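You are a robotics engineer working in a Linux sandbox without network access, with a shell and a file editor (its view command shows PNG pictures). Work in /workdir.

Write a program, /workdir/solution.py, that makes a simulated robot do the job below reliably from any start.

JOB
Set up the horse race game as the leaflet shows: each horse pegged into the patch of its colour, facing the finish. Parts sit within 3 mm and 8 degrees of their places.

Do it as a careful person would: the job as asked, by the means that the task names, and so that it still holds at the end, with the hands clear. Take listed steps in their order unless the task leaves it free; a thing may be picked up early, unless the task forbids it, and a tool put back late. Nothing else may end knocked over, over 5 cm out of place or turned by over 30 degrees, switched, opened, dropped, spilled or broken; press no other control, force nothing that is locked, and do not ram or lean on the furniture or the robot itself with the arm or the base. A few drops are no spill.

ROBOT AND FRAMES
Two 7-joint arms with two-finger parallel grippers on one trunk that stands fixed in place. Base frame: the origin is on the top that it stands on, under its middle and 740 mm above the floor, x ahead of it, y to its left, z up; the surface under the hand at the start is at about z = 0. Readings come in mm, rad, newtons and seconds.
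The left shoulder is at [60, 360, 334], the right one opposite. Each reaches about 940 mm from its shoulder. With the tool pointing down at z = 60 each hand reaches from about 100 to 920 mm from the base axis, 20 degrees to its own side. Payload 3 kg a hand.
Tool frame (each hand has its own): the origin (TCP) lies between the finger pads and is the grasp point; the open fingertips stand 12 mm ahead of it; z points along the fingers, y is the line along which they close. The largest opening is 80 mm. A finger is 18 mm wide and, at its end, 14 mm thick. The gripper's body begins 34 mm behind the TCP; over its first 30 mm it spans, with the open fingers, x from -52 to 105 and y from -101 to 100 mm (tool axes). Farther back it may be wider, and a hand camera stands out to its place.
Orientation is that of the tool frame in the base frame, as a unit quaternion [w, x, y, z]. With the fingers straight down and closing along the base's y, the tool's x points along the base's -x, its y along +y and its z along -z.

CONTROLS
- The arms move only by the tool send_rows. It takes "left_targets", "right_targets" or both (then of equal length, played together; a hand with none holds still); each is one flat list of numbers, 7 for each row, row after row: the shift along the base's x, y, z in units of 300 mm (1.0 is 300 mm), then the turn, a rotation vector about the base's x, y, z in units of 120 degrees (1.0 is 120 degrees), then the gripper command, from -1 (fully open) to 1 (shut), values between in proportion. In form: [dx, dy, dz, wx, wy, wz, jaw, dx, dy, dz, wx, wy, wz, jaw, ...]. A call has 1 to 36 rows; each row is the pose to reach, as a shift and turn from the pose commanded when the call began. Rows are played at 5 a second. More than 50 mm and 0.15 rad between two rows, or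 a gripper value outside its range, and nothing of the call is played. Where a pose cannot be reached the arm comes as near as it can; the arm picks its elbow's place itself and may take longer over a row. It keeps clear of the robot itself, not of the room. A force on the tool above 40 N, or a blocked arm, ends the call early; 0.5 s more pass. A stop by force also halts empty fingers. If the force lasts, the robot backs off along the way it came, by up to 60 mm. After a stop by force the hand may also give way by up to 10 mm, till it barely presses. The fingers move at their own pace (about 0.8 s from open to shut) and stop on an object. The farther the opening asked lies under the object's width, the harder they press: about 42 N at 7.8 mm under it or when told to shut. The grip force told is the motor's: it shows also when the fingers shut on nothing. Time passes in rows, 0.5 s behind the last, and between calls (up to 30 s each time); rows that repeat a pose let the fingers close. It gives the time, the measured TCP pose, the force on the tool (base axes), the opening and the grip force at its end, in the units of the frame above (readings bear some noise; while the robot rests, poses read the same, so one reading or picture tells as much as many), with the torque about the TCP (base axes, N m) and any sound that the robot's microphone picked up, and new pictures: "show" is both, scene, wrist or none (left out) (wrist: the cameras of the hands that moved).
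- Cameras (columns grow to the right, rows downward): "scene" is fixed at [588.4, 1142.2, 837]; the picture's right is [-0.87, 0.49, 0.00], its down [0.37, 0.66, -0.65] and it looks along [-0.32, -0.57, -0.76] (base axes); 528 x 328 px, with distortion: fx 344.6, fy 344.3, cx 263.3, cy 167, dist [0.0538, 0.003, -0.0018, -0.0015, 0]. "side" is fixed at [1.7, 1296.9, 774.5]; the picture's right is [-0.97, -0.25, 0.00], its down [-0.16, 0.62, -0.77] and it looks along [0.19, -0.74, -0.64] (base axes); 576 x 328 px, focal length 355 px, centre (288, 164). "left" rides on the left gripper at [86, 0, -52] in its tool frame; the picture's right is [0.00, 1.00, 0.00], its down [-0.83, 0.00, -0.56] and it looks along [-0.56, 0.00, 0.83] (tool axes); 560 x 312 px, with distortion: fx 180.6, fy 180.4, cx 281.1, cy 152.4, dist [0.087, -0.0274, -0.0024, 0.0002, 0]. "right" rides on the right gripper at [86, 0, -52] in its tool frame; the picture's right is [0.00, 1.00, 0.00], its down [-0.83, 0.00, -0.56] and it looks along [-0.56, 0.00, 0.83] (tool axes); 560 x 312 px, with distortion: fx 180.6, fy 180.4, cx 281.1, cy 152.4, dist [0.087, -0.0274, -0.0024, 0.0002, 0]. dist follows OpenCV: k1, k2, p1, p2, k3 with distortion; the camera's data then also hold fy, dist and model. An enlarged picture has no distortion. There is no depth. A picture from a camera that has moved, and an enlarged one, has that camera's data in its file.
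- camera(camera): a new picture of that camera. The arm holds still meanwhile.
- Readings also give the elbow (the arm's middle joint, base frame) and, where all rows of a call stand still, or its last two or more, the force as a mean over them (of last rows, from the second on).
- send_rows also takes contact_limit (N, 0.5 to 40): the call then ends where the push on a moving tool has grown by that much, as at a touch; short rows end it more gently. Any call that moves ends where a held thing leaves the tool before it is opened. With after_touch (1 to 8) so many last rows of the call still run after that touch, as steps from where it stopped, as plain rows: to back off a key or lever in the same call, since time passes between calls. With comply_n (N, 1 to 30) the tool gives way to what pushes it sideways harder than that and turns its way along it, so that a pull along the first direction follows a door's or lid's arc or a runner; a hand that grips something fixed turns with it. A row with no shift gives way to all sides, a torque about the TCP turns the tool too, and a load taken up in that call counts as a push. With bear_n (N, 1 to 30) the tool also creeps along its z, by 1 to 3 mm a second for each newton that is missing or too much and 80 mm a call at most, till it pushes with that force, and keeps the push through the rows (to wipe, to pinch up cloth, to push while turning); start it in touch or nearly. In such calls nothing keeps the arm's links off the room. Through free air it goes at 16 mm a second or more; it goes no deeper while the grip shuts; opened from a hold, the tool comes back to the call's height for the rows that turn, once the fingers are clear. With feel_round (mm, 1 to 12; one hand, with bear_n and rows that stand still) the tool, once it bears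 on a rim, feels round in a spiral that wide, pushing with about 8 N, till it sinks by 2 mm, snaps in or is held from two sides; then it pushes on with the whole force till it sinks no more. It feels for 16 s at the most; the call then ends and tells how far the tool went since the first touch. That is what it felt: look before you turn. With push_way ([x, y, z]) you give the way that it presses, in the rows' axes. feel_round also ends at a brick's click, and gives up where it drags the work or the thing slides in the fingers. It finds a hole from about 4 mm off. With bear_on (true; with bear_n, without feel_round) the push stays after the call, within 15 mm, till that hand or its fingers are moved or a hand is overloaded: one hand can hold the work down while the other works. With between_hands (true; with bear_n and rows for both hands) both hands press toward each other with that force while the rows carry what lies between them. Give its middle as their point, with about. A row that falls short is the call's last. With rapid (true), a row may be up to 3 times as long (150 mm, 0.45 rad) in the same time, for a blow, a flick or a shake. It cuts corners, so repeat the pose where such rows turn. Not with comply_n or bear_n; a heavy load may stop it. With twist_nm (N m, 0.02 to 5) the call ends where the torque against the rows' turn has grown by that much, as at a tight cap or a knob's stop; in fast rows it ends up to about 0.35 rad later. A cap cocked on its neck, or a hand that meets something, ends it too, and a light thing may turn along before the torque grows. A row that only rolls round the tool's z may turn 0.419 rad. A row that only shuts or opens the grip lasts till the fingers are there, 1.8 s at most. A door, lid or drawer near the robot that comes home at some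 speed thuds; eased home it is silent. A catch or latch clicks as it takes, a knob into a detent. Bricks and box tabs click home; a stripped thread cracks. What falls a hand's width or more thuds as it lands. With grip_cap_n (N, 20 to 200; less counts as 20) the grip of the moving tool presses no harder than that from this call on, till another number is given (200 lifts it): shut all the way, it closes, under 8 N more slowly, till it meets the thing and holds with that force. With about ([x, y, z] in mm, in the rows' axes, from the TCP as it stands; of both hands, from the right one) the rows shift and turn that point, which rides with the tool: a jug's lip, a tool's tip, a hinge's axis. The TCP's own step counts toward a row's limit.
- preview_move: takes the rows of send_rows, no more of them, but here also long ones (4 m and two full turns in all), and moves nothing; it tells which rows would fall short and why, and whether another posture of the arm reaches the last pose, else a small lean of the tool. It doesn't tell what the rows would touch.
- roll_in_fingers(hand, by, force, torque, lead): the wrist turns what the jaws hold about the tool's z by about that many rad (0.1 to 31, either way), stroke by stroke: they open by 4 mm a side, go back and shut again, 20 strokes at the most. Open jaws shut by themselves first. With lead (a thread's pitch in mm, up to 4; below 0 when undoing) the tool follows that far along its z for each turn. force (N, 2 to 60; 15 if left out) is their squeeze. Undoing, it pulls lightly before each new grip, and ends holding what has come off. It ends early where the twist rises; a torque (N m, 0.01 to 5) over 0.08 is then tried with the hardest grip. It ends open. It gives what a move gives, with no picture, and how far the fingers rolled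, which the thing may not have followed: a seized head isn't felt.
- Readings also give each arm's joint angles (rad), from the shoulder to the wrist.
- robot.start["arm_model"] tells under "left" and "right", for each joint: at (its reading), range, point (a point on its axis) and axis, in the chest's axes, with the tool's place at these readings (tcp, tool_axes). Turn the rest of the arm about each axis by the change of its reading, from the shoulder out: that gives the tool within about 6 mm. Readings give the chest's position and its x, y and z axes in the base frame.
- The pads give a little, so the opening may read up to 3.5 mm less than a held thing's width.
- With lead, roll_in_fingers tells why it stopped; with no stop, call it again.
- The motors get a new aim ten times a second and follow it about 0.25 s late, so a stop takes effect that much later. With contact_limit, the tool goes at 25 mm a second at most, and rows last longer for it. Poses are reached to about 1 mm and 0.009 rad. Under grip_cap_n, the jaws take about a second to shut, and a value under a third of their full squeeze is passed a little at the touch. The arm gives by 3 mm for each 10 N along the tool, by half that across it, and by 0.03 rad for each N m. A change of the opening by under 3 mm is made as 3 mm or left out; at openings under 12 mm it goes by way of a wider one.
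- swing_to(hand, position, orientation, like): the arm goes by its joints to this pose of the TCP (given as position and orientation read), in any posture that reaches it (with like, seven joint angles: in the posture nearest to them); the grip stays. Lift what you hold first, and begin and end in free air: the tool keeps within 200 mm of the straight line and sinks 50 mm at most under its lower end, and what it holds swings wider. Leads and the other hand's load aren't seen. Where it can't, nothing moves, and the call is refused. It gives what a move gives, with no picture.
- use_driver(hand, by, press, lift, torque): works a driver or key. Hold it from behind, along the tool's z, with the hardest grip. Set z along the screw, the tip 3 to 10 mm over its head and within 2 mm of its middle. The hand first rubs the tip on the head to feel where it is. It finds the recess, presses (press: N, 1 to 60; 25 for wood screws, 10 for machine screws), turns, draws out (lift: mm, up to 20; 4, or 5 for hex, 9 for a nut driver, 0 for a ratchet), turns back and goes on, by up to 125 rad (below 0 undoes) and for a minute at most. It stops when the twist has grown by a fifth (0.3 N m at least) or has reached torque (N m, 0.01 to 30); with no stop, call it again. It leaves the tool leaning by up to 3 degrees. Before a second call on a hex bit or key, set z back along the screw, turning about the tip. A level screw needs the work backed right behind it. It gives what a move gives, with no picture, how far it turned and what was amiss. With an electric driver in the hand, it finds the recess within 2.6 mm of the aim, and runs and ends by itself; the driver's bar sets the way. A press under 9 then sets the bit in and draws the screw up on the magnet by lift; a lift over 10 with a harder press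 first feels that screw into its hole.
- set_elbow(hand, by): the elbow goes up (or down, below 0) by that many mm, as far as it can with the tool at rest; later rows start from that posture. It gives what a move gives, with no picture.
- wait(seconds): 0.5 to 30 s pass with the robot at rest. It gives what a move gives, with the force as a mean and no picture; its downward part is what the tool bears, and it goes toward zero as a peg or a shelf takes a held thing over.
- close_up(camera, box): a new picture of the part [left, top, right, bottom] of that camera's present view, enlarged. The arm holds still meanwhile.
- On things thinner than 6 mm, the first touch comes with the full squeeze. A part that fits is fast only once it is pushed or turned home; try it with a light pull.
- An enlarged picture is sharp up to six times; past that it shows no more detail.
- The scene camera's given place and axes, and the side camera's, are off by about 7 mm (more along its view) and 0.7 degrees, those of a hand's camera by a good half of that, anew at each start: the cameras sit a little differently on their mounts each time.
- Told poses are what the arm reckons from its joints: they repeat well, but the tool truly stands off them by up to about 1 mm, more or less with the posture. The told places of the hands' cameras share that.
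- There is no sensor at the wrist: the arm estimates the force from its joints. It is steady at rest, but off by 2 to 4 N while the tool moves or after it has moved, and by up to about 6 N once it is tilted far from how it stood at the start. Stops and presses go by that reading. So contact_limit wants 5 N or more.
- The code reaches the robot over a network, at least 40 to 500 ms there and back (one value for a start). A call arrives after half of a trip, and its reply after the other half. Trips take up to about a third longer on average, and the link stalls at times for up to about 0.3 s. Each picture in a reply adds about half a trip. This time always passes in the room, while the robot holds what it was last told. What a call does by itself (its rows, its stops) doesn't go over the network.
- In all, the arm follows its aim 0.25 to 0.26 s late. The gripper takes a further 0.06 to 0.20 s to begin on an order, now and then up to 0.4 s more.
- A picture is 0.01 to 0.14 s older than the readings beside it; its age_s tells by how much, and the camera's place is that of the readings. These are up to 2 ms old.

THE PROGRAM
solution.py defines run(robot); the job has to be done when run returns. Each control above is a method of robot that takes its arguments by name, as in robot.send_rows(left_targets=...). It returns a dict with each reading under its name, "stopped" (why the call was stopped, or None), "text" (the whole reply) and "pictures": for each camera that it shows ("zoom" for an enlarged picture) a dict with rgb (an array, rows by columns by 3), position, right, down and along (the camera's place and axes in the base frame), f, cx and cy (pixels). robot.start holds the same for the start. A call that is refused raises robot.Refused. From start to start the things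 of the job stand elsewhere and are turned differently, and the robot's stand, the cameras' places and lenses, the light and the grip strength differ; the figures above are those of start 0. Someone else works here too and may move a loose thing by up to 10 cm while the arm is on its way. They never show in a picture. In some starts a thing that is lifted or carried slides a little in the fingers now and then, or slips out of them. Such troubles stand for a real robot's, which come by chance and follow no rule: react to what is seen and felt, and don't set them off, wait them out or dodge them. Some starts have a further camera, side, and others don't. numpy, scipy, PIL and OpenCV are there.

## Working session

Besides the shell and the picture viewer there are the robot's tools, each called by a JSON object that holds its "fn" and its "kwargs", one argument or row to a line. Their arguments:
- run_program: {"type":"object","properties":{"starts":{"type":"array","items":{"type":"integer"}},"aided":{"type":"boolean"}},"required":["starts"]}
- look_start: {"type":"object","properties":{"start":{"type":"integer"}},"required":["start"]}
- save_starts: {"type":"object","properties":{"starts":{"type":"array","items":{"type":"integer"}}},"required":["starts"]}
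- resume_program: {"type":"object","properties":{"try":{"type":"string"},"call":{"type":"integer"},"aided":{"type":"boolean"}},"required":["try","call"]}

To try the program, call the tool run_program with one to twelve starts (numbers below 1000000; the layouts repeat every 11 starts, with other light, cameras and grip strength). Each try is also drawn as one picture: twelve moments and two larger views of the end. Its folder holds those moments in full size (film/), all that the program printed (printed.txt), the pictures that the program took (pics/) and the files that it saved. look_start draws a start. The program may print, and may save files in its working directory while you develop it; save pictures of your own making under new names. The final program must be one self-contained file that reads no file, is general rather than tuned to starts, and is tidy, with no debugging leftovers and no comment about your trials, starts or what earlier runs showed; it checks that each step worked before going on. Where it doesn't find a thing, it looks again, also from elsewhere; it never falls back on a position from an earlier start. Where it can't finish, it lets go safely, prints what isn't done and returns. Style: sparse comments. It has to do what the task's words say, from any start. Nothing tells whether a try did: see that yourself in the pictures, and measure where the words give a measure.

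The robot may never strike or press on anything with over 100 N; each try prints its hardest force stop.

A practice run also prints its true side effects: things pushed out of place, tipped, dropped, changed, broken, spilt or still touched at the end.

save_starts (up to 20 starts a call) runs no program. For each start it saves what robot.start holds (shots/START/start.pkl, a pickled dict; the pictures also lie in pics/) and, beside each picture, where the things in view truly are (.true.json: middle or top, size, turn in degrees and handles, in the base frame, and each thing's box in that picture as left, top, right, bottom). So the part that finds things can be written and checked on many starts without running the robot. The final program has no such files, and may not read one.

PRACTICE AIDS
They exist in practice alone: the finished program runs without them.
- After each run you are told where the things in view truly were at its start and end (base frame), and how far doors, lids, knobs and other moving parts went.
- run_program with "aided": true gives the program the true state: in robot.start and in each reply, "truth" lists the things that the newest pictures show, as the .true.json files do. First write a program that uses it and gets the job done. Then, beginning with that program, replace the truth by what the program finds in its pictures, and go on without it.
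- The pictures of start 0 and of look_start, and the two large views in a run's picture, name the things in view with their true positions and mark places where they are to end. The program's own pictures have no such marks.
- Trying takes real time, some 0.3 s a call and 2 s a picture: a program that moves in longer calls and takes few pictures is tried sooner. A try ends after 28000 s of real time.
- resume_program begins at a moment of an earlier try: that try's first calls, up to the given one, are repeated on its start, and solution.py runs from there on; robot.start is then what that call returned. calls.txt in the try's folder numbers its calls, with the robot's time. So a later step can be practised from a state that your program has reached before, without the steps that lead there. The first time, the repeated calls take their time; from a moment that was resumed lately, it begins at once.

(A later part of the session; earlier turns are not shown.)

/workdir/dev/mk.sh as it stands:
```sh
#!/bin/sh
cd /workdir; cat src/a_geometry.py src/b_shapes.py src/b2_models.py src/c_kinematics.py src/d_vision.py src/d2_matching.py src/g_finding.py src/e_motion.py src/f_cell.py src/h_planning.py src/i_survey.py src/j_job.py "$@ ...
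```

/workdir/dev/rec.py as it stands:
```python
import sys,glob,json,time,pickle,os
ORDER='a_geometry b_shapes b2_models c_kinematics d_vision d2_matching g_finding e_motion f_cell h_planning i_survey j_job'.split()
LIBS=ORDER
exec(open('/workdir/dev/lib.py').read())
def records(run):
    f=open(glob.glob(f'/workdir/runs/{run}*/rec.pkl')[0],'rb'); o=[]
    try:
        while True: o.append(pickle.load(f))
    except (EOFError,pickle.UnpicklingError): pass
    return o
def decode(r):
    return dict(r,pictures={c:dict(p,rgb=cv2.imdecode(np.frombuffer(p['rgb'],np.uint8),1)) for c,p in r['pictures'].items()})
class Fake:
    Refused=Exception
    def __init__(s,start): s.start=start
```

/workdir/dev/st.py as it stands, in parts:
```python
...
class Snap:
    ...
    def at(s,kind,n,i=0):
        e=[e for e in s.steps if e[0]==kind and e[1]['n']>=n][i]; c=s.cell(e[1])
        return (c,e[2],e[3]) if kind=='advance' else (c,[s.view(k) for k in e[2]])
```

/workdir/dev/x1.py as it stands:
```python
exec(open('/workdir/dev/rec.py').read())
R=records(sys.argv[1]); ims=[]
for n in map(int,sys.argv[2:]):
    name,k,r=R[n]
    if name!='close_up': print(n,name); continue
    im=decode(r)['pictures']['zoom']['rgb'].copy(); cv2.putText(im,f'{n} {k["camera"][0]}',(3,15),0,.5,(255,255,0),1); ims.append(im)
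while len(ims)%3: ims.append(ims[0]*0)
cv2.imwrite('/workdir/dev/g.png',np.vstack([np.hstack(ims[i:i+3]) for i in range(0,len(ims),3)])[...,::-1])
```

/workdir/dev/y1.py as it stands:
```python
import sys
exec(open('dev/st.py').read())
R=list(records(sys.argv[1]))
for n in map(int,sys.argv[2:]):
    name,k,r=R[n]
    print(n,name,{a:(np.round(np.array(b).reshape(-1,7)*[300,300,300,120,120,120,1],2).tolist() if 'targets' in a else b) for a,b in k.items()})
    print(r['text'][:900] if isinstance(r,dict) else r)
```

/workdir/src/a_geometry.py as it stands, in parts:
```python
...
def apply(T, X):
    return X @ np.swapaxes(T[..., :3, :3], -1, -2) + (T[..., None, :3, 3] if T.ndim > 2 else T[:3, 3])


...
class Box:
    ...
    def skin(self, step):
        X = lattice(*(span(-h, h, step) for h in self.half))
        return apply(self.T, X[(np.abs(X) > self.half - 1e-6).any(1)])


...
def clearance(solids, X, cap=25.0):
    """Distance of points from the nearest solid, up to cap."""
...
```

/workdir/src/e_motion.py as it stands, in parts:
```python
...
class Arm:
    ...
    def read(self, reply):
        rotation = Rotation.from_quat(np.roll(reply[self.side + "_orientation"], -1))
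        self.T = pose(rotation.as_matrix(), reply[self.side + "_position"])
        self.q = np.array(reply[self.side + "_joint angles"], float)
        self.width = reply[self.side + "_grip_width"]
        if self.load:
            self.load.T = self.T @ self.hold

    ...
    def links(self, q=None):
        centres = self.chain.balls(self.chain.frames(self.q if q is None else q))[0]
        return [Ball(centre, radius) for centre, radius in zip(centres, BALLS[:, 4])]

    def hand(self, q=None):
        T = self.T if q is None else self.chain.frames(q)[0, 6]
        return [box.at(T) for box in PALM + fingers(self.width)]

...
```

```bash
cd /workdir && ls runs/048_start1439/film; grep -n -E "plan |fit inspect" runs/048_start1439/log.txt | cut -c1-200 | head -50
```

```text
00_0s.png
01_35s.png
02_78s.png
03_165s.png
04_248s.png
05_368s.png
06_511s.png
07_708s.png
08_976s.png
09_1242s.png
10_1475s.png
11_1679s.png
27: 110  175.0   84  plan yellow horse [130.6 829.3  24.7] 0.1 [l c0.1 tilt0 roll-0 at[-0. -0. 22.] w10+14] [l c0.0 tilt0 roll0 at[-0. -0. 22.] w10+7]
29: 114  198.4   84     fit inspect horse 0.72 [-1.2 -2.6  0.2 -0.1 -0.   0.3] yaw -157.5 tilt 0.1 
30: 114  198.4   84     fit inspect horse 0.59 [-1.4 -2.5  0.2 -0.  -0.  -1.6] yaw 22.3 tilt 0.0 
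33: 118  205.0   84  plan yellow horse [130.2 827.   85.2] 0.0 [l c0.0 tilt0 roll-0 at[ 0. -0. 21.] w11+7]
45: 129  222.9   86  plan blue horse [299.9 938.7  24.6] 0.1 [l c0.1 tilt0 roll0 at[-0. -0. 22.] w10+14] [l c0.0 tilt0 roll0 at[-0. -0. 22.] w10+7]
47: 133  228.1   86     fit inspect horse 0.67 [1.5 0.8 0.2 0.  0.  0.2] yaw -119.0 tilt 0.2 
48: 133  228.1   86     fit inspect horse 0.59 [-0.3 -2.7  0.5  0.   0.  -0.8] yaw 61.1 tilt 0.1 
51: 137  235.5   86  plan blue horse [301.  940.4  85.1] 0.0 [l c0.0 tilt0 roll0 at[-0. -0. 22.] w11+7]
62: 147  249.2   88  plan red horse [149.  494.2  24.7] 5.4 [l c2.3 tilt45 roll0 at[ 3.  0. 25.] w10+14] [l c2.8 tilt45 roll0 at[ 3.  0. 25.] w10+7]
64: 153  258.5   89     fit inspect horse 0.61 [ 0.5 -3.   0.1  0.   0.   0.6] yaw 52.6 tilt 0.0 
67: 157  265.0   89  plan red horse [150.  492.3  84.7] 2.9 [l c2.9 tilt45 roll-0 at[ 3. -0. 25.] w11+7]
79: 169  296.4   91  plan black horse [552.8 810.4  24.7] 2.2 [l c0.2 tilt15 roll0 at[-0. -0. 22.] w10+14] [l c2.0 tilt15 roll0 at[-0. -0. 22.] w10+7]
81: 176  310.3   93     fit inspect horse 0.69 [ 0.4  0.8  0.2 -0.   0.   0.8] yaw 53.8 tilt 0.0 
82: 176  310.3   93     fit inspect horse 0.62 [ 0.4  1.1 -0.1  0.   0.   0.8] yaw -126.2 tilt 0.1 
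85: 180  316.6   93  plan black horse [553.6 811.9  85.7] 2.1 [l c2.1 tilt15 roll-0 at[-0.  0. 21.] w11+7]
98: 194  338.3   96  plan orange horse [463.7 713.1  24.7] 1.8 [l c0.2 tilt15 roll-0 at[ 0.  0. 22.] w10+14] [l c1.6 tilt15 roll0 at[ 0.  0. 22.] w10+7]
100: 198  345.4   96     fit inspect horse 0.62 [ 1.9  1.   0.3  0.  -0.1  0.7] yaw 110.3 tilt 0.1 
101: 198  345.4   96     fit inspect horse 0.55 [ 2.2  0.6  0.   0.  -0.1  0.9] yaw -70.0 tilt 0.1 
104: 202  351.9   98  plan orange horse [464.8 715.7  65.3] 1.8 [l c1.8 tilt10 roll-0 at[ 2.  0. 41.] w10+7]
108: 208  368.1  100  plan orange horse [289.9 606.2  95.7] 1.8 [l c1.8 tilt11 roll-0 at[-2.  0. 46.] w10+7]
120: 219  386.4  102  plan purple horse [ 90.4 646.6  24.7] 3.7 [l c0.5 tilt30 roll-0 at[ 0. -0. 22.] w62+14] [l c1.6 tilt30 roll0 at[ 0. -0. 22.] w62+7]
122: 224  394.8  102     fit inspect horse 0.75 [ 2.8 -3.2 -0.1  0.1  0.  -0.4] yaw -3.1 tilt 0.1 
123: 224  394.8  102     fit inspect horse 0.40 [ 2.7 -3.3 -0.2  0.   0.1  0.4] yaw 178.3 tilt 0.1 
126: 228  401.8  103  plan purple horse [ 93.1 644.3  85.4] 1.7 [l c1.7 tilt30 roll-0 at[-0. -1. 22.] w63+7]
152: 242  422.4  114  plan fence [358.7 202.1  30. ] 5.4 [l c1.6 tilt15 roll0 at[25.  0. 29.] w8+14] [l c3.2 tilt17 roll8 at[25.  0. 29.] w8+7]
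154: 247  438.5  114     fit inspect fence 0.67 [-0.1 -0.9  0.   0.  -0.1 -0. ] yaw -90.4 tilt 0.1 
157: 251  445.3  115  plan fence [358.4 204.3  88.3] 2.0 [l c2.0 tilt8 roll4 at[25.  0. 34.] w8+7]
168: 265  469.6  124  plan fence [564.6 178.1  20. ] 2.2 [l c0.0 tilt0 roll-0 at[-24.   0.  30.] w8+14] [l c1.6 tilt4 roll-4 at[-24.   0.  30.] w8+7]
170: 270  483.8  124     fit inspect fence 0.56 [ 1.3  0.   0.3  0.  -0.  -0.3] yaw 38.5 tilt 0.0 
173: 274  490.4  128  plan fence [567.  179.6  80.8] 1.6 [l c1.6 tilt4 roll4 at[-24.  -0.  29.] w8+7]
184: 285  512.7  131  plan fence [222.4 201.5  30. ] 4.0 [l c2.1 tilt45 roll0 at[27.  0. 28.] w8+14] [l c1.3 tilt45 roll0 at[27.  0. 28.] w8+7]
186: 290  521.2  132     fit inspect fence 0.74 [ 1.7 -0.7  0.2 -0.   0.   0.1] yaw -90.2 tilt 0.0 
189: 294  527.7  132  plan fence [225.1 202.1  89.5] 1.2 [l c1.2 tilt45 roll0 at[28.  0. 29.] w9+7]
201: 306  553.5  135  plan fence [268.6 201.7  30. ] 6.1 [l c2.1 tilt30 roll-0 at[26.  0. 29.] w8+14] [l c3.4 tilt30 roll0 at[26.  0. 29.] w8+7]
203: 311  562.5  136     fit inspect fence 0.72 [ 1.   0.  -0.1  0.   0.   0.4] yaw -90.4 tilt 0.0 
206: 315  569.0  137  plan fence [270.6 202.7  90. ] 7.0 [l c7.0 tilt30 roll4 at[26.  0. 29.] w9+7]
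219: 328  583.0  153  plan fence [357.9 467.5  27. ] 14.0 [r c2.0 tilt30 roll0 at[-36. -11.  18.] w20+14] <meet [450. 367. 190.] w8> [l c3.4 tilt30 roll0 at[26.  0. 29.] w8+7]
221: 336  615.4  155     fit inspect fence 0.70 [0.8 1.1 0.3 0.1 0.1 0.5] yaw -67.2 tilt 90.0 
224: 340  622.1  160  plan fence [358.2 468.3  87.6] 9.1 <meet [360. 367. 190.] w8> [l c3.4 tilt30 roll0 at[26.  0. 29.] w8+7]
230: 357  658.9  162  plan fence [395.8 374.9 175.9] 3.4 [l c3.4 tilt30 roll-0 at[26.  0. 29.] w9+7]
264: 372  678.9  169  plan cup [118.8 229.2  25. ] 1.5 [r c0.9 tilt30 roll0 at[-0.  0. 32.] w26+14] [r c0.6 tilt30 roll0 at[-0.  0. 32.] w26+7]
266: 381  699.4  170     fit inspect cup 0.07 [ 3.2 -1.3 -0.  -0.   0.  -0. ] yaw 0.0 tilt 0.0 
274: 397  724.9  182  plan cup [ 46.3 232.3  11.7] NO WAY
278: 402  764.7  255     fit inspect cup 0.80 [ 0.6 -0.2 -0.1  0.   0.  -0.1] yaw -92.0 tilt 87.0 
289: 416  786.7  282  plan cup [ 39.3 230.3  11.7] NO WAY
294: 425  836.8  354     fit inspect cup 0.24 [ 0.1 -0.5 -0.2  0.   0.   1.9] yaw 87.5 tilt 87.0 
295: 425  836.8  354     fit inspect cup 0.74 [ 2.  -0.2 -1.1 -0.  -0.   0.7] yaw -91.1 tilt 87.0 
296: 425  836.8  354     fit inspect cup 0.74 [ 1.   4.4 -1.1 -0.  -0.  12.9] yaw -91.2 tilt 87.0 
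298: 425  836.8  362  plan cup [ 54.2 229.2  10.6] NO WAY
303: 431  879.8  442  plan cup [ 54.2 229.2  10.6] NO WAY
```

View /workdir/runs/048_start1439/film.png

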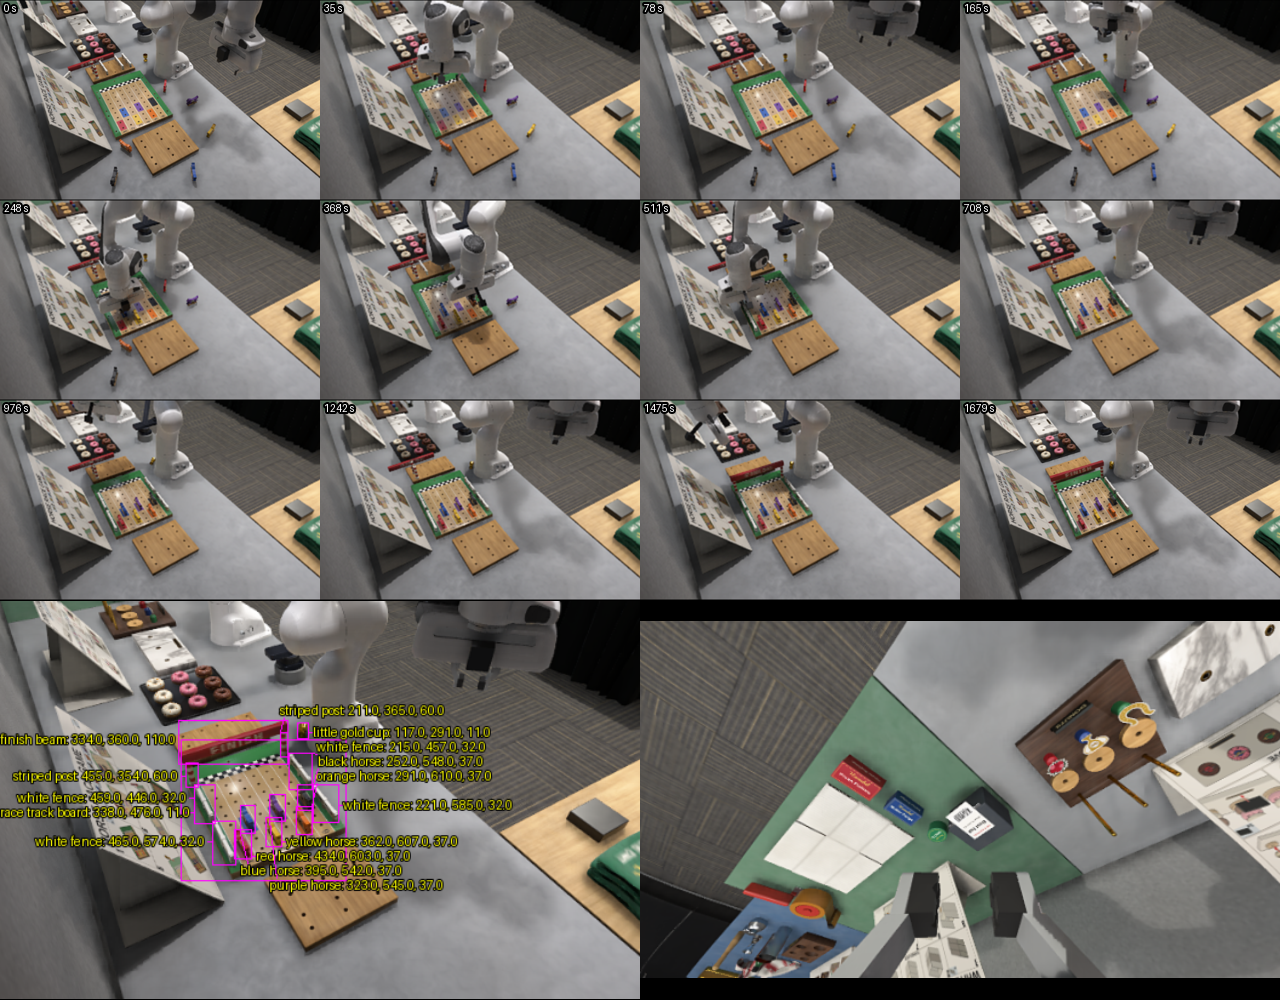

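```bash
cd /workdir && sh dev/mk.sh && cat > dev/t1.py <<'E'
exec(open('dev/st.py').read())
S=Snap('048_start1439'); c,name,slot=S.at('advance',242)
cup=[p for p in c.parts if p.name=='cup'][0]; X=apply(cup.T,cup.shape.skin[::5]); print(cup.centre)
R=list(records('048_start1439'))
prev={a:a.q for a in c.arms}
for n in range(243,382):
    name,k,r=R[n]
    if not isinstance(r,dict) or 'left_position' not in r: continue
    for a in c.arms:
        a.load=None; a.read(r)
        qs=np.linspace(prev[a],a.q,15); 
        g=min(clearance(a.links(q)+a.hand(q),X).min() for q in qs)
        if g<45: print(n,name,a.side,round(g,1),a.T[:3,3])
        prev[a]=a.q
E
python3 dev/t1.py; python3 - <<'E'
import cv2,numpy as np
d='/workdir/runs/048_start1439/film/'
ims=[cv2.imread(d+f) for f in('05_368s.png','06_511s.png','07_708s.png')]
print(ims[0].shape)
h,w=ims[0].shape[:2]
cv2.imwrite('/workdir/dev/g.png',np.hstack([cv2.resize(i[int(h*.1):int(h*.6),int(w*.25):int(w*.65)],None,fx=2,fy=2) for i in ims]))
E
```

```text
[118.8 229.2  25. ]
243 send_rows left 25.0 [460.3 575.5 324.1]
243 send_rows right 25.0 [  59.8 -774.8  401.7]
244 swing_to left 25.0 [442.7 299.3 330.5]
244 swing_to right 25.0 [  59.7 -774.8  401.7]
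245 swing_to left 25.0 [358.6 177.3 108.9]
245 swing_to right 25.0 [  59.7 -774.8  401.6]
248 send_rows left 25.0 [359.  176.1  49.3]
248 send_rows right 25.0 [  59.7 -774.8  401.7]
249 send_rows left 25.0 [358.9 176.   49.3]
249 send_rows right 25.0 [  59.8 -774.8  401.7]
250 send_rows left 25.0 [358.3 176.8 109.2]
250 send_rows right 25.0 [  59.8 -774.7  401.7]
252 swing_to left 25.0 [358.6 177.8 153.4]
252 swing_to right 25.0 [  59.7 -774.8  401.7]
253 swing_to left 25.0 [338.8 199.4 113.5]
253 swing_to right 25.0 [  59.8 -774.8  401.7]
254 swing_to left 25.0 [356.7 201.8 150.6]
254 swing_to right 25.0 [  59.9 -774.7  401.7]
255 swing_to left 25.0 [431.2 344.4 390.1]
255 swing_to right 25.0 [  59.8 -774.8  401.7]
256 swing_to left 25.0 [461.3 548.6 115.8]
256 swing_to right 25.0 [  59.9 -774.7  401.7]
259 send_rows left 25.0 [461.2 550.8  76.8]
259 send_rows right 25.0 [  59.7 -774.8  401.7]
261 send_rows left 25.0 [462.1 550.7  53.8]
261 send_rows right 25.0 [  59.7 -774.8  401.7]
263 send_rows left 25.0 [462.1 550.7  53.8]
263 send_rows right 25.0 [  59.7 -774.8  401.7]
264 send_rows left 25.0 [461.7 551.1 113.6]
264 send_rows right 25.0 [  59.8 -774.8  401.7]
266 send_rows left 25.0 [461.8 551.2 113.2]
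266 send_rows right 25.0 [  59.7 -774.8  401.7]
267 swing_to left 25.0 [546.3 379.6 426.8]
267 swing_to right 25.0 [  59.7 -774.8  401.7]
268 swing_to left 25.0 [545.7 163.1 100.1]
268 swing_to right 25.0 [  59.8 -774.8  401.7]
271 send_rows left 25.0 [548.1 164.7  39.9]
271 send_rows right 25.0 [  59.8 -774.8  401.7]
272 send_rows left 25.0 [548.  164.7  40. ]
272 send_rows right 25.0 [  59.7 -774.8  401.7]
273 send_rows left 25.0 [548.2 164.7 100.1]
273 send_rows right 25.0 [  59.8 -774.8  401.7]
275 swing_to left 25.0 [475.4 359.8 401.5]
275 swing_to right 25.0 [  59.8 -774.8  401.7]
276 swing_to left 25.0 [456.9 470.1 111.1]
276 swing_to right 25.0 [  59.8 -774.7  401.7]
279 send_rows left 25.0 [458.7 470.6  71. ]
279 send_rows right 25.0 [  59.7 -774.8  401.7]
281 send_rows left 25.0 [458.7 470.3  51.9]
281 send_rows right 25.0 [  59.8 -774.8  401.7]
283 send_rows left 25.0 [458.6 470.3  51.8]
283 send_rows right 25.0 [  59.7 -774.8  401.7]
284 send_rows left 25.0 [458.5 470.1 111.7]
284 send_rows right 25.0 [  59.8 -774.8  401.7]
286 send_rows left 25.0 [458.4 470.1 111.9]
286 send_rows right 25.0 [  59.7 -774.8  401.7]
287 swing_to left 25.0 [362.6 242.7 198.9]
287 swing_to right 25.0 [  59.6 -774.8  401.7]
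288 swing_to left 25.0 [222.3 174.7 108.5]
288 swing_to right 25.0 [  59.7 -774.8  401.7]
291 send_rows left 25.0 [224.9 174.2  48.1]
291 send_rows right 25.0 [  59.8 -774.8  401.7]
292 send_rows left 25.0 [224.8 174.2  48.1]
292 send_rows right 25.0 [  59.7 -774.8  401.7]
293 send_rows left 25.0 [225.  174.3 108.1]
293 send_rows right 25.0 [  59.8 -774.7  401.7]
295 swing_to left 25.0 [321.1 380.6 217.4]
295 swing_to right 25.0 [  59.9 -774.7  401.7]
296 swing_to left 25.0 [223.4 615.6 110.7]
296 swing_to right 25.0 [  60.  -774.7  401.7]
299 send_rows left 25.0 [222.7 613.5  70.1]
299 send_rows right 25.0 [  59.7 -774.8  401.7]
301 send_rows left 25.0 [223.3 614.8  59.2]
301 send_rows right 25.0 [  59.7 -774.8  401.7]
302 send_rows left 25.0 [222.  612.5  50. ]
302 send_rows right 25.0 [  59.7 -774.8  401.7]
304 send_rows left 25.0 [222.  612.5  50. ]
304 send_rows right 25.0 [  59.7 -774.8  401.7]
305 send_rows left 25.0 [221.4 612.2 109.2]
305 send_rows right 25.0 [  59.8 -774.8  401.8]
307 send_rows left 25.0 [221.6 612.6 109.4]
307 send_rows right 25.0 [  59.7 -774.8  401.7]
308 swing_to left 25.0 [337.9 197.6 146.7]
308 swing_to right 25.0 [  59.7 -774.8  401.7]
309 swing_to left 25.0 [267.8 175.5 108.9]
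309 swing_to right 25.0 [  59.8 -774.7  401.7]
312 send_rows left 25.0 [270.2 176.2  49.3]
312 send_rows right 25.0 [  59.8 -774.8  401.7]
313 send_rows left 25.0 [270.1 176.3  49.1]
313 send_rows right 25.0 [  59.7 -774.8  401.7]
314 send_rows left 25.0 [270.7 176.6 108.8]
314 send_rows right 25.0 [  59.8 -774.8  401.7]
318 send_rows left 25.0 [367.7 427.6 229.1]
318 send_rows right 25.0 [  59.8 -774.9  401.7]
319 swing_to left 25.0 [459.8 355.8 325.5]
319 swing_to right 25.0 [  59.7 -774.8  401.7]
324 swing_to left 25.0 [330.2 355.3 325.4]
324 swing_to right 25.0 [  59.8 -774.7  401.7]
329 swing_to left 25.0 [ 59.8 775.  401.8]
329 swing_to right 25.0 [  59.8 -774.8  401.7]
330 send_rows left 25.0 [ 60.5 775.1 401.7]
330 send_rows right 25.0 [  59.8 -774.8  401.7]
331 swing_to left 25.0 [ 60.5 775.1 401.7]
331 swing_to right 25.0 [ 475.3 -360.   401.3]
332 swing_to left 25.0 [ 60.1 775.3 401.6]
332 swing_to right 25.0 [592.9  48.9 359.5]
333 swing_to left 25.0 [ 59.7 775.4 401.9]
333 swing_to right 25.0 [363.5 430.6 208.4]
334 swing_to left 25.0 [ 60.1 775.2 401.9]
334 swing_to right 25.0 [363.9 430.5  98.6]
337 send_rows left 25.0 [ 60.1 775.2 401.9]
337 send_rows right 25.0 [364.2 431.3  38.2]
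338 send_rows left 25.0 [ 60.1 775.2 401.9]
338 send_rows right 25.0 [364.3 431.3  38.5]
339 send_rows left 25.0 [ 60.2 775.2 401.9]
339 send_rows right 25.0 [364.5 431.4  98.7]
341 send_rows left 25.0 [ 60.1 775.2 401.9]
341 send_rows right 25.0 [364.6 431.4  98.5]
342 swing_to left 25.0 [ 60.1 775.2 401.9]
342 swing_to right 25.0 [346.3 420.3 432.2]
343 swing_to left 25.0 [ 60.2 775.2 401.8]
343 swing_to right 25.0 [359.9 366.1 300.5]
344 swing_to left 25.0 [ 60.1 775.3 401.9]
344 swing_to right 25.0 [360.7 366.2 190.5]
346 swing_to left 25.0 [441.3 430.3 223.9]
346 swing_to right 25.0 [360.7 366.  190.5]
350 send_rows left 25.0 [419.4 392.8 189.4]
350 send_rows right 25.0 [360.6 366.1 190.5]
351 send_rows left 25.0 [419.4 392.9 189.4]
351 send_rows right 25.0 [360.6 366.1 190.3]
352 send_rows left 25.0 [419.3 392.9 189.3]
352 send_rows right 25.0 [360.7 366.  190.3]
353 send_rows left 25.0 [419.3 392.9 189.3]
353 send_rows right 25.0 [339.  328.1 223.5]
354 swing_to left 25.0 [419.3 392.9 189.3]
354 swing_to right 25.0 [577.6  -2.5 325. ]
355 swing_to left 25.0 [419.4 392.6 189.3]
355 swing_to right 25.0 [ 475.  -359.8  401.2]
356 swing_to left 25.0 [419.3 392.9 189.3]
356 swing_to right 25.0 [  60.4 -774.4  401.3]
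358 swing_to left 25.0 [215.4 483.7 110.7]
358 swing_to right 25.0 [  60.9 -775.2  401.2]
361 send_rows left 25.0 [215.8 484.5  69.4]
361 send_rows right 25.0 [  60.8 -775.2  401.2]
363 send_rows left 25.0 [215.3 483.7  49.3]
363 send_rows right 25.0 [  60.8 -775.2  401.2]
365 send_rows left 25.0 [215.6 484.2  49.3]
365 send_rows right 25.0 [  60.8 -775.2  401.2]
366 send_rows left 25.0 [214.7 484.2 109.3]
366 send_rows right 25.0 [  60.8 -775.2  401.3]
368 swing_to left 25.0 [460.3 626.5 325.3]
368 swing_to right 25.0 [  60.8 -775.2  401.2]
373 swing_to left 25.0 [ 59.9 775.2 401.4]
373 swing_to right 25.0 [  60.9 -775.2  401.2]
374 send_rows left 25.0 [ 60.  775.3 401.5]
374 send_rows right 25.0 [  60.8 -775.2  401.2]
375 swing_to left 25.0 [ 59.7 775.4 401.5]
375 swing_to right 25.0 [ 386.3 -707.7  414.2]
376 swing_to left 25.0 [ 59.4 775.5 401.5]
376 swing_to right 25.0 [ 597.1 -398.1  419.5]
377 swing_to left 25.0 [ 59.9 775.3 401.5]
377 swing_to right 25.0 [511.    9.2 272.9]
378 swing_to left 25.0 [ 59.7 775.3 401.4]
378 swing_to right 25.0 [118.8 229.2 212.7]
379 swing_to left 25.0 [ 59.5 775.4 401.4]
379 swing_to right 25.0 [119.3 229.2 102. ]
(400, 640, 3)
```

View /workdir/dev/g.png

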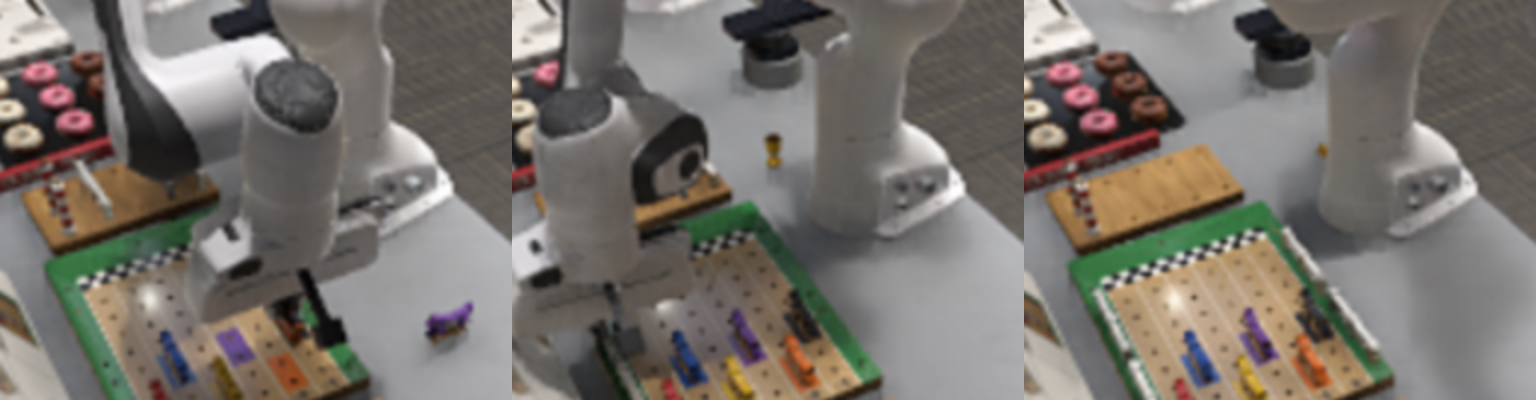

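```bash
cd /workdir && cat > dev/t1.py <<'E'
exec(open('dev/st.py').read())
R=list(records('048_start1439'))
np.set_printoptions(precision=2)
for n in list(range(286,296))+list(range(306,320))+list(range(373,384)):
    name,k,r=R[n]
    if not isinstance(r,dict) or 'left_position' not in r: print(n,name); continue
    s=k.get('hand') or ('left' if 'left_targets' in k else 'right')
    print(n,name,s,r['t'],np.array(r[s+'_position']),np.array(r[s+'_joint angles']),np.array(k.get('like',0)))
E
python3 dev/t1.py; python3 dev/y1.py 048_start1439 379 | cut -c1-400 | head -8; python3 dev/x1.py 048_start1439 320 321 322 325 326 327 380 381 383
```

```text
286 send_rows left 515.8 [458.4 470.1 111.9] [-0.35  0.06  0.08  2.73  0.06  0.28 -1.94] 0
287 swing_to left 518.7 [362.6 242.7 198.9] [ 0.73 -0.28 -0.32  2.69 -0.21  1.06 -1.04] [ 0.76 -0.28 -0.35  2.7  -0.22  1.06 -1.03]
288 swing_to left 521.2 [222.3 174.7 108.5] [ 1.45  0.04 -0.37  2.74 -0.37  1.11 -0.2 ] [ 1.72  0.05 -0.64  2.74 -0.36  1.1  -0.21]
289 preview_move
290 close_up
291 send_rows left 525.0 [224.9 174.2  48.1] [ 1.42  0.27 -0.34  2.71 -0.34  0.91 -0.2 ] 0
292 send_rows left 526.2 [224.8 174.2  48.1] [ 1.42  0.27 -0.34  2.71 -0.34  0.91 -0.2 ] 0
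293 send_rows left 527.7 [225.  174.3 108.1] [ 1.42  0.05 -0.34  2.74 -0.38  1.1  -0.21] 0
294 close_up
295 swing_to left 531.4 [321.1 380.6 217.4] [ 0.47 -0.2  -0.51  2.59 -0.12  1.5   0.05] [ 0.45 -0.2  -0.49  2.59 -0.11  1.5   0.05]
306 close_up
307 send_rows left 557.0 [221.6 612.6 109.4] [-0.64  0.19 -0.5   2.54  0.37  1.22  0.09] 0
308 swing_to left 560.2 [337.9 197.6 146.7] [ 0.03  0.08  0.72  2.56 -0.49  1.24  0.08] [-0.06  0.08  0.8   2.56 -0.5   1.24  0.08]
309 swing_to left 562.5 [267.8 175.5 108.9] [-0.84  0.6   1.61  2.76 -0.99  1.23  0.07] [-0.84  0.62  1.61  2.76 -1.    1.24  0.08]
310 preview_move
311 close_up
312 send_rows left 566.4 [270.2 176.2  49.3] [-0.53  0.62  1.23  2.72 -1.15  1.11  0.18] 0
313 send_rows left 567.5 [270.1 176.3  49.1] [-0.53  0.62  1.23  2.72 -1.15  1.11  0.18] 0
314 send_rows left 569.0 [270.7 176.6 108.8] [-0.85  0.55  1.61  2.76 -0.96  1.2   0.06] 0
315 close_up
316 swing_to
317 preview_move
318 send_rows left 575.1 [367.7 427.6 229.1] [-0.96 -0.24  1.27  2.66 -0.73  1.42 -0.08] 0
319 swing_to left 578.4 [459.8 355.8 325.5] [-0.3  -0.47  0.29  2.54  0.15  1.05  1.46] [-0.3  -0.46  0.29  2.54  0.15  1.05  1.46]
373 swing_to left 688.8 [ 59.9 775.2 401.4] [-1.56 -0.45 -0.01  2.35 -0.    1.24 -0.8 ] [-1.57 -0.45  0.    2.35  0.    1.24 -0.8 ]
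374 send_rows right 690.0 [  60.8 -775.2  401.2] [-1.51 -0.45 -0.05  2.35 -0.02  1.24 -0.78] 0
375 swing_to right 692.6 [ 386.3 -707.7  414.2] [-1.02 -0.3   0.18  2.19  0.04  1.19 -0.84] [-0.99 -0.3   0.16  2.2   0.03  1.19 -0.83]
376 swing_to right 694.5 [ 597.1 -398.1  419.5] [-0.45 -0.15  0.35  2.04  0.08  1.13 -0.87] [-0.47 -0.16  0.37  2.04  0.09  1.13 -0.88]
377 swing_to right 696.3 [511.    9.2 272.9] [-0.01  0.11  0.68  2.18  0.09  0.68 -0.86] [-0.03  0.11  0.7   2.19  0.1   0.68 -0.86]
378 swing_to right 697.9 [118.8 229.2 212.7] [ 0.38  0.37  1.06  2.33  0.1   0.23 -0.84] [ 0.38  0.37  1.06  2.33  0.12  0.22 -0.86]
379 swing_to right 699.4 [119.3 229.2 102. ] [ 0.67  0.61  0.74  2.31 -0.02 -0.01 -0.84] [ 0.68  0.6   0.73  2.31  0.   -0.01 -0.86]
380 preview_move
381 close_up
382 swing_to right 703.4 [129.3 172.1 218.9] [ 1.02  0.08  0.42  2.33 -0.01  0.62 -0.84] [ 1.07  0.08  0.37  2.33 -0.01  0.62 -0.84]
383 swing_to right 706.0 [429.9 -39.9 313. ] [ 0.52 -0.18  0.2   2.34 -0.01  0.93 -0.83] [ 0.51 -0.18  0.21  2.34 -0.01  0.93 -0.84]
379 swing_to {'hand': 'right', 'position': [118.73919005719222, 229.17675100562832, 102.00013363102931], 'like': [0.6787477588483894, 0.6026864724551644, 0.7277142349384911, 2.311222726409225, 0.0018547959504506828, -0.006691337434155065, -0.8561152919367165], 'orientation': [-0.12940923715803485, 0.836516306735206, -0.4829629735637723, -0.2241438914418703]}
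t: 699.4
left_position: [59.5, 775.4, 401.4]
left_orientation: [0.001, -0.376, 0.926, 0.0]
left_force: [-0.8, -2.6, -1.0]
left_ft_torque: [0.09, -0.05, -0.05]
left_grip_width: 15.6
left_finger_force: 0.0
380 preview_move
383 swing_to
```

View /workdir/dev/g.png

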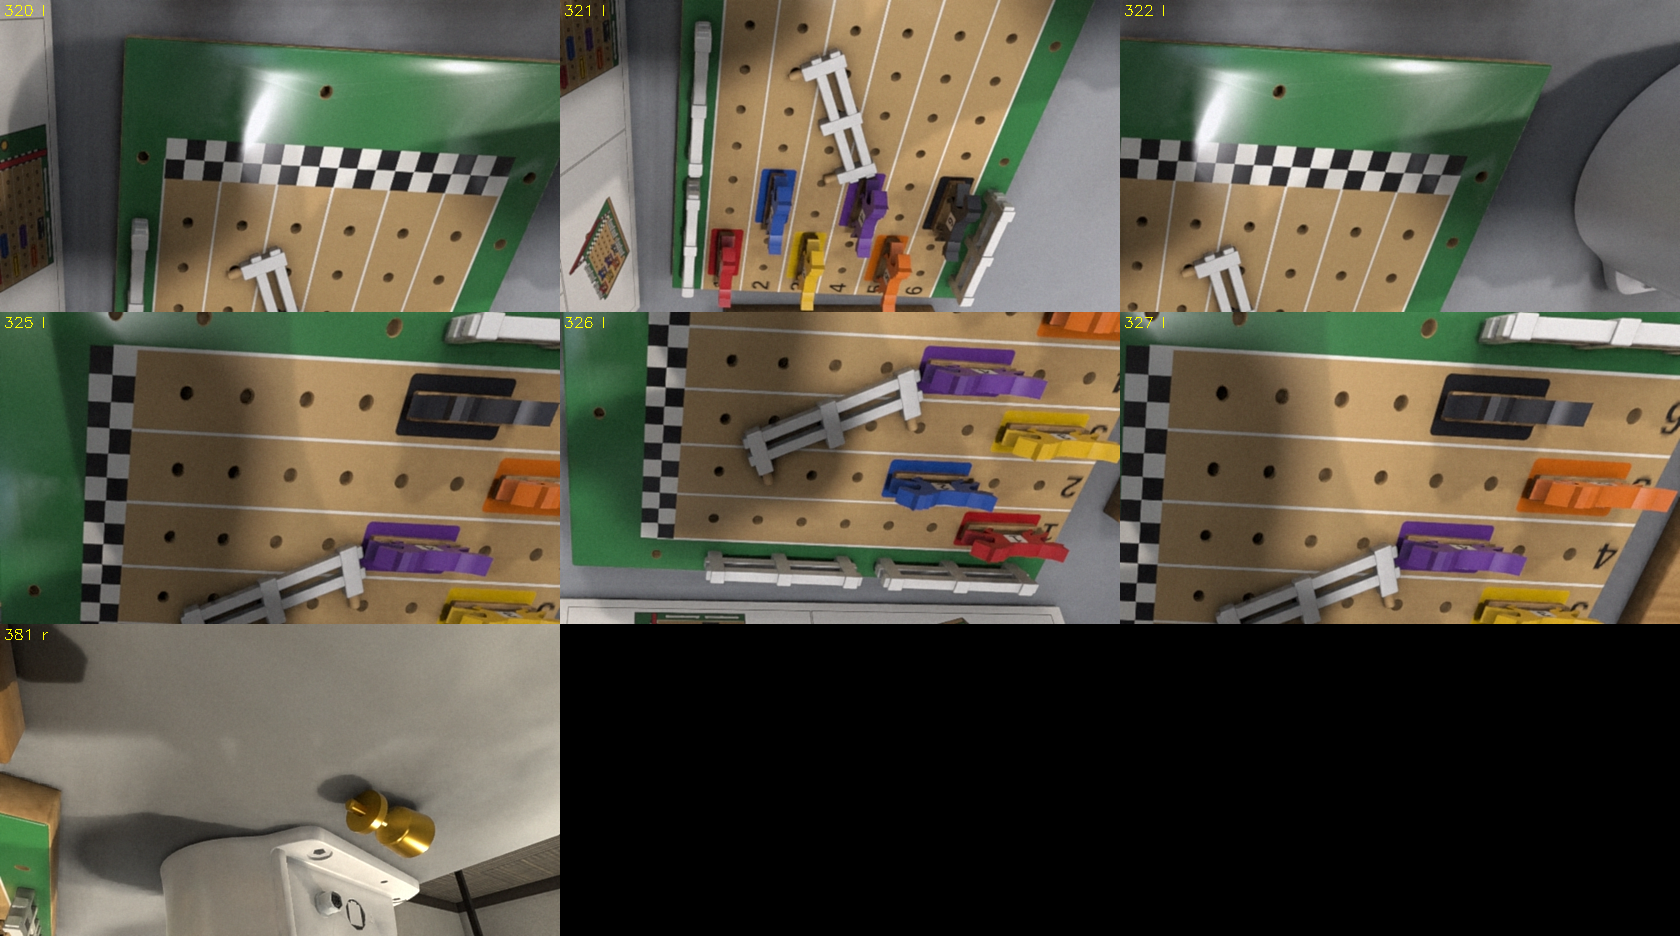

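```bash
cd /workdir && python3 dev/x1.py 048_start1439 384 385 386 387 388 389 390 391 392 393 394 395 396 397 402
```

```text
384 swing_to
385 swing_to
386 swing_to
391 swing_to
396 swing_to
```

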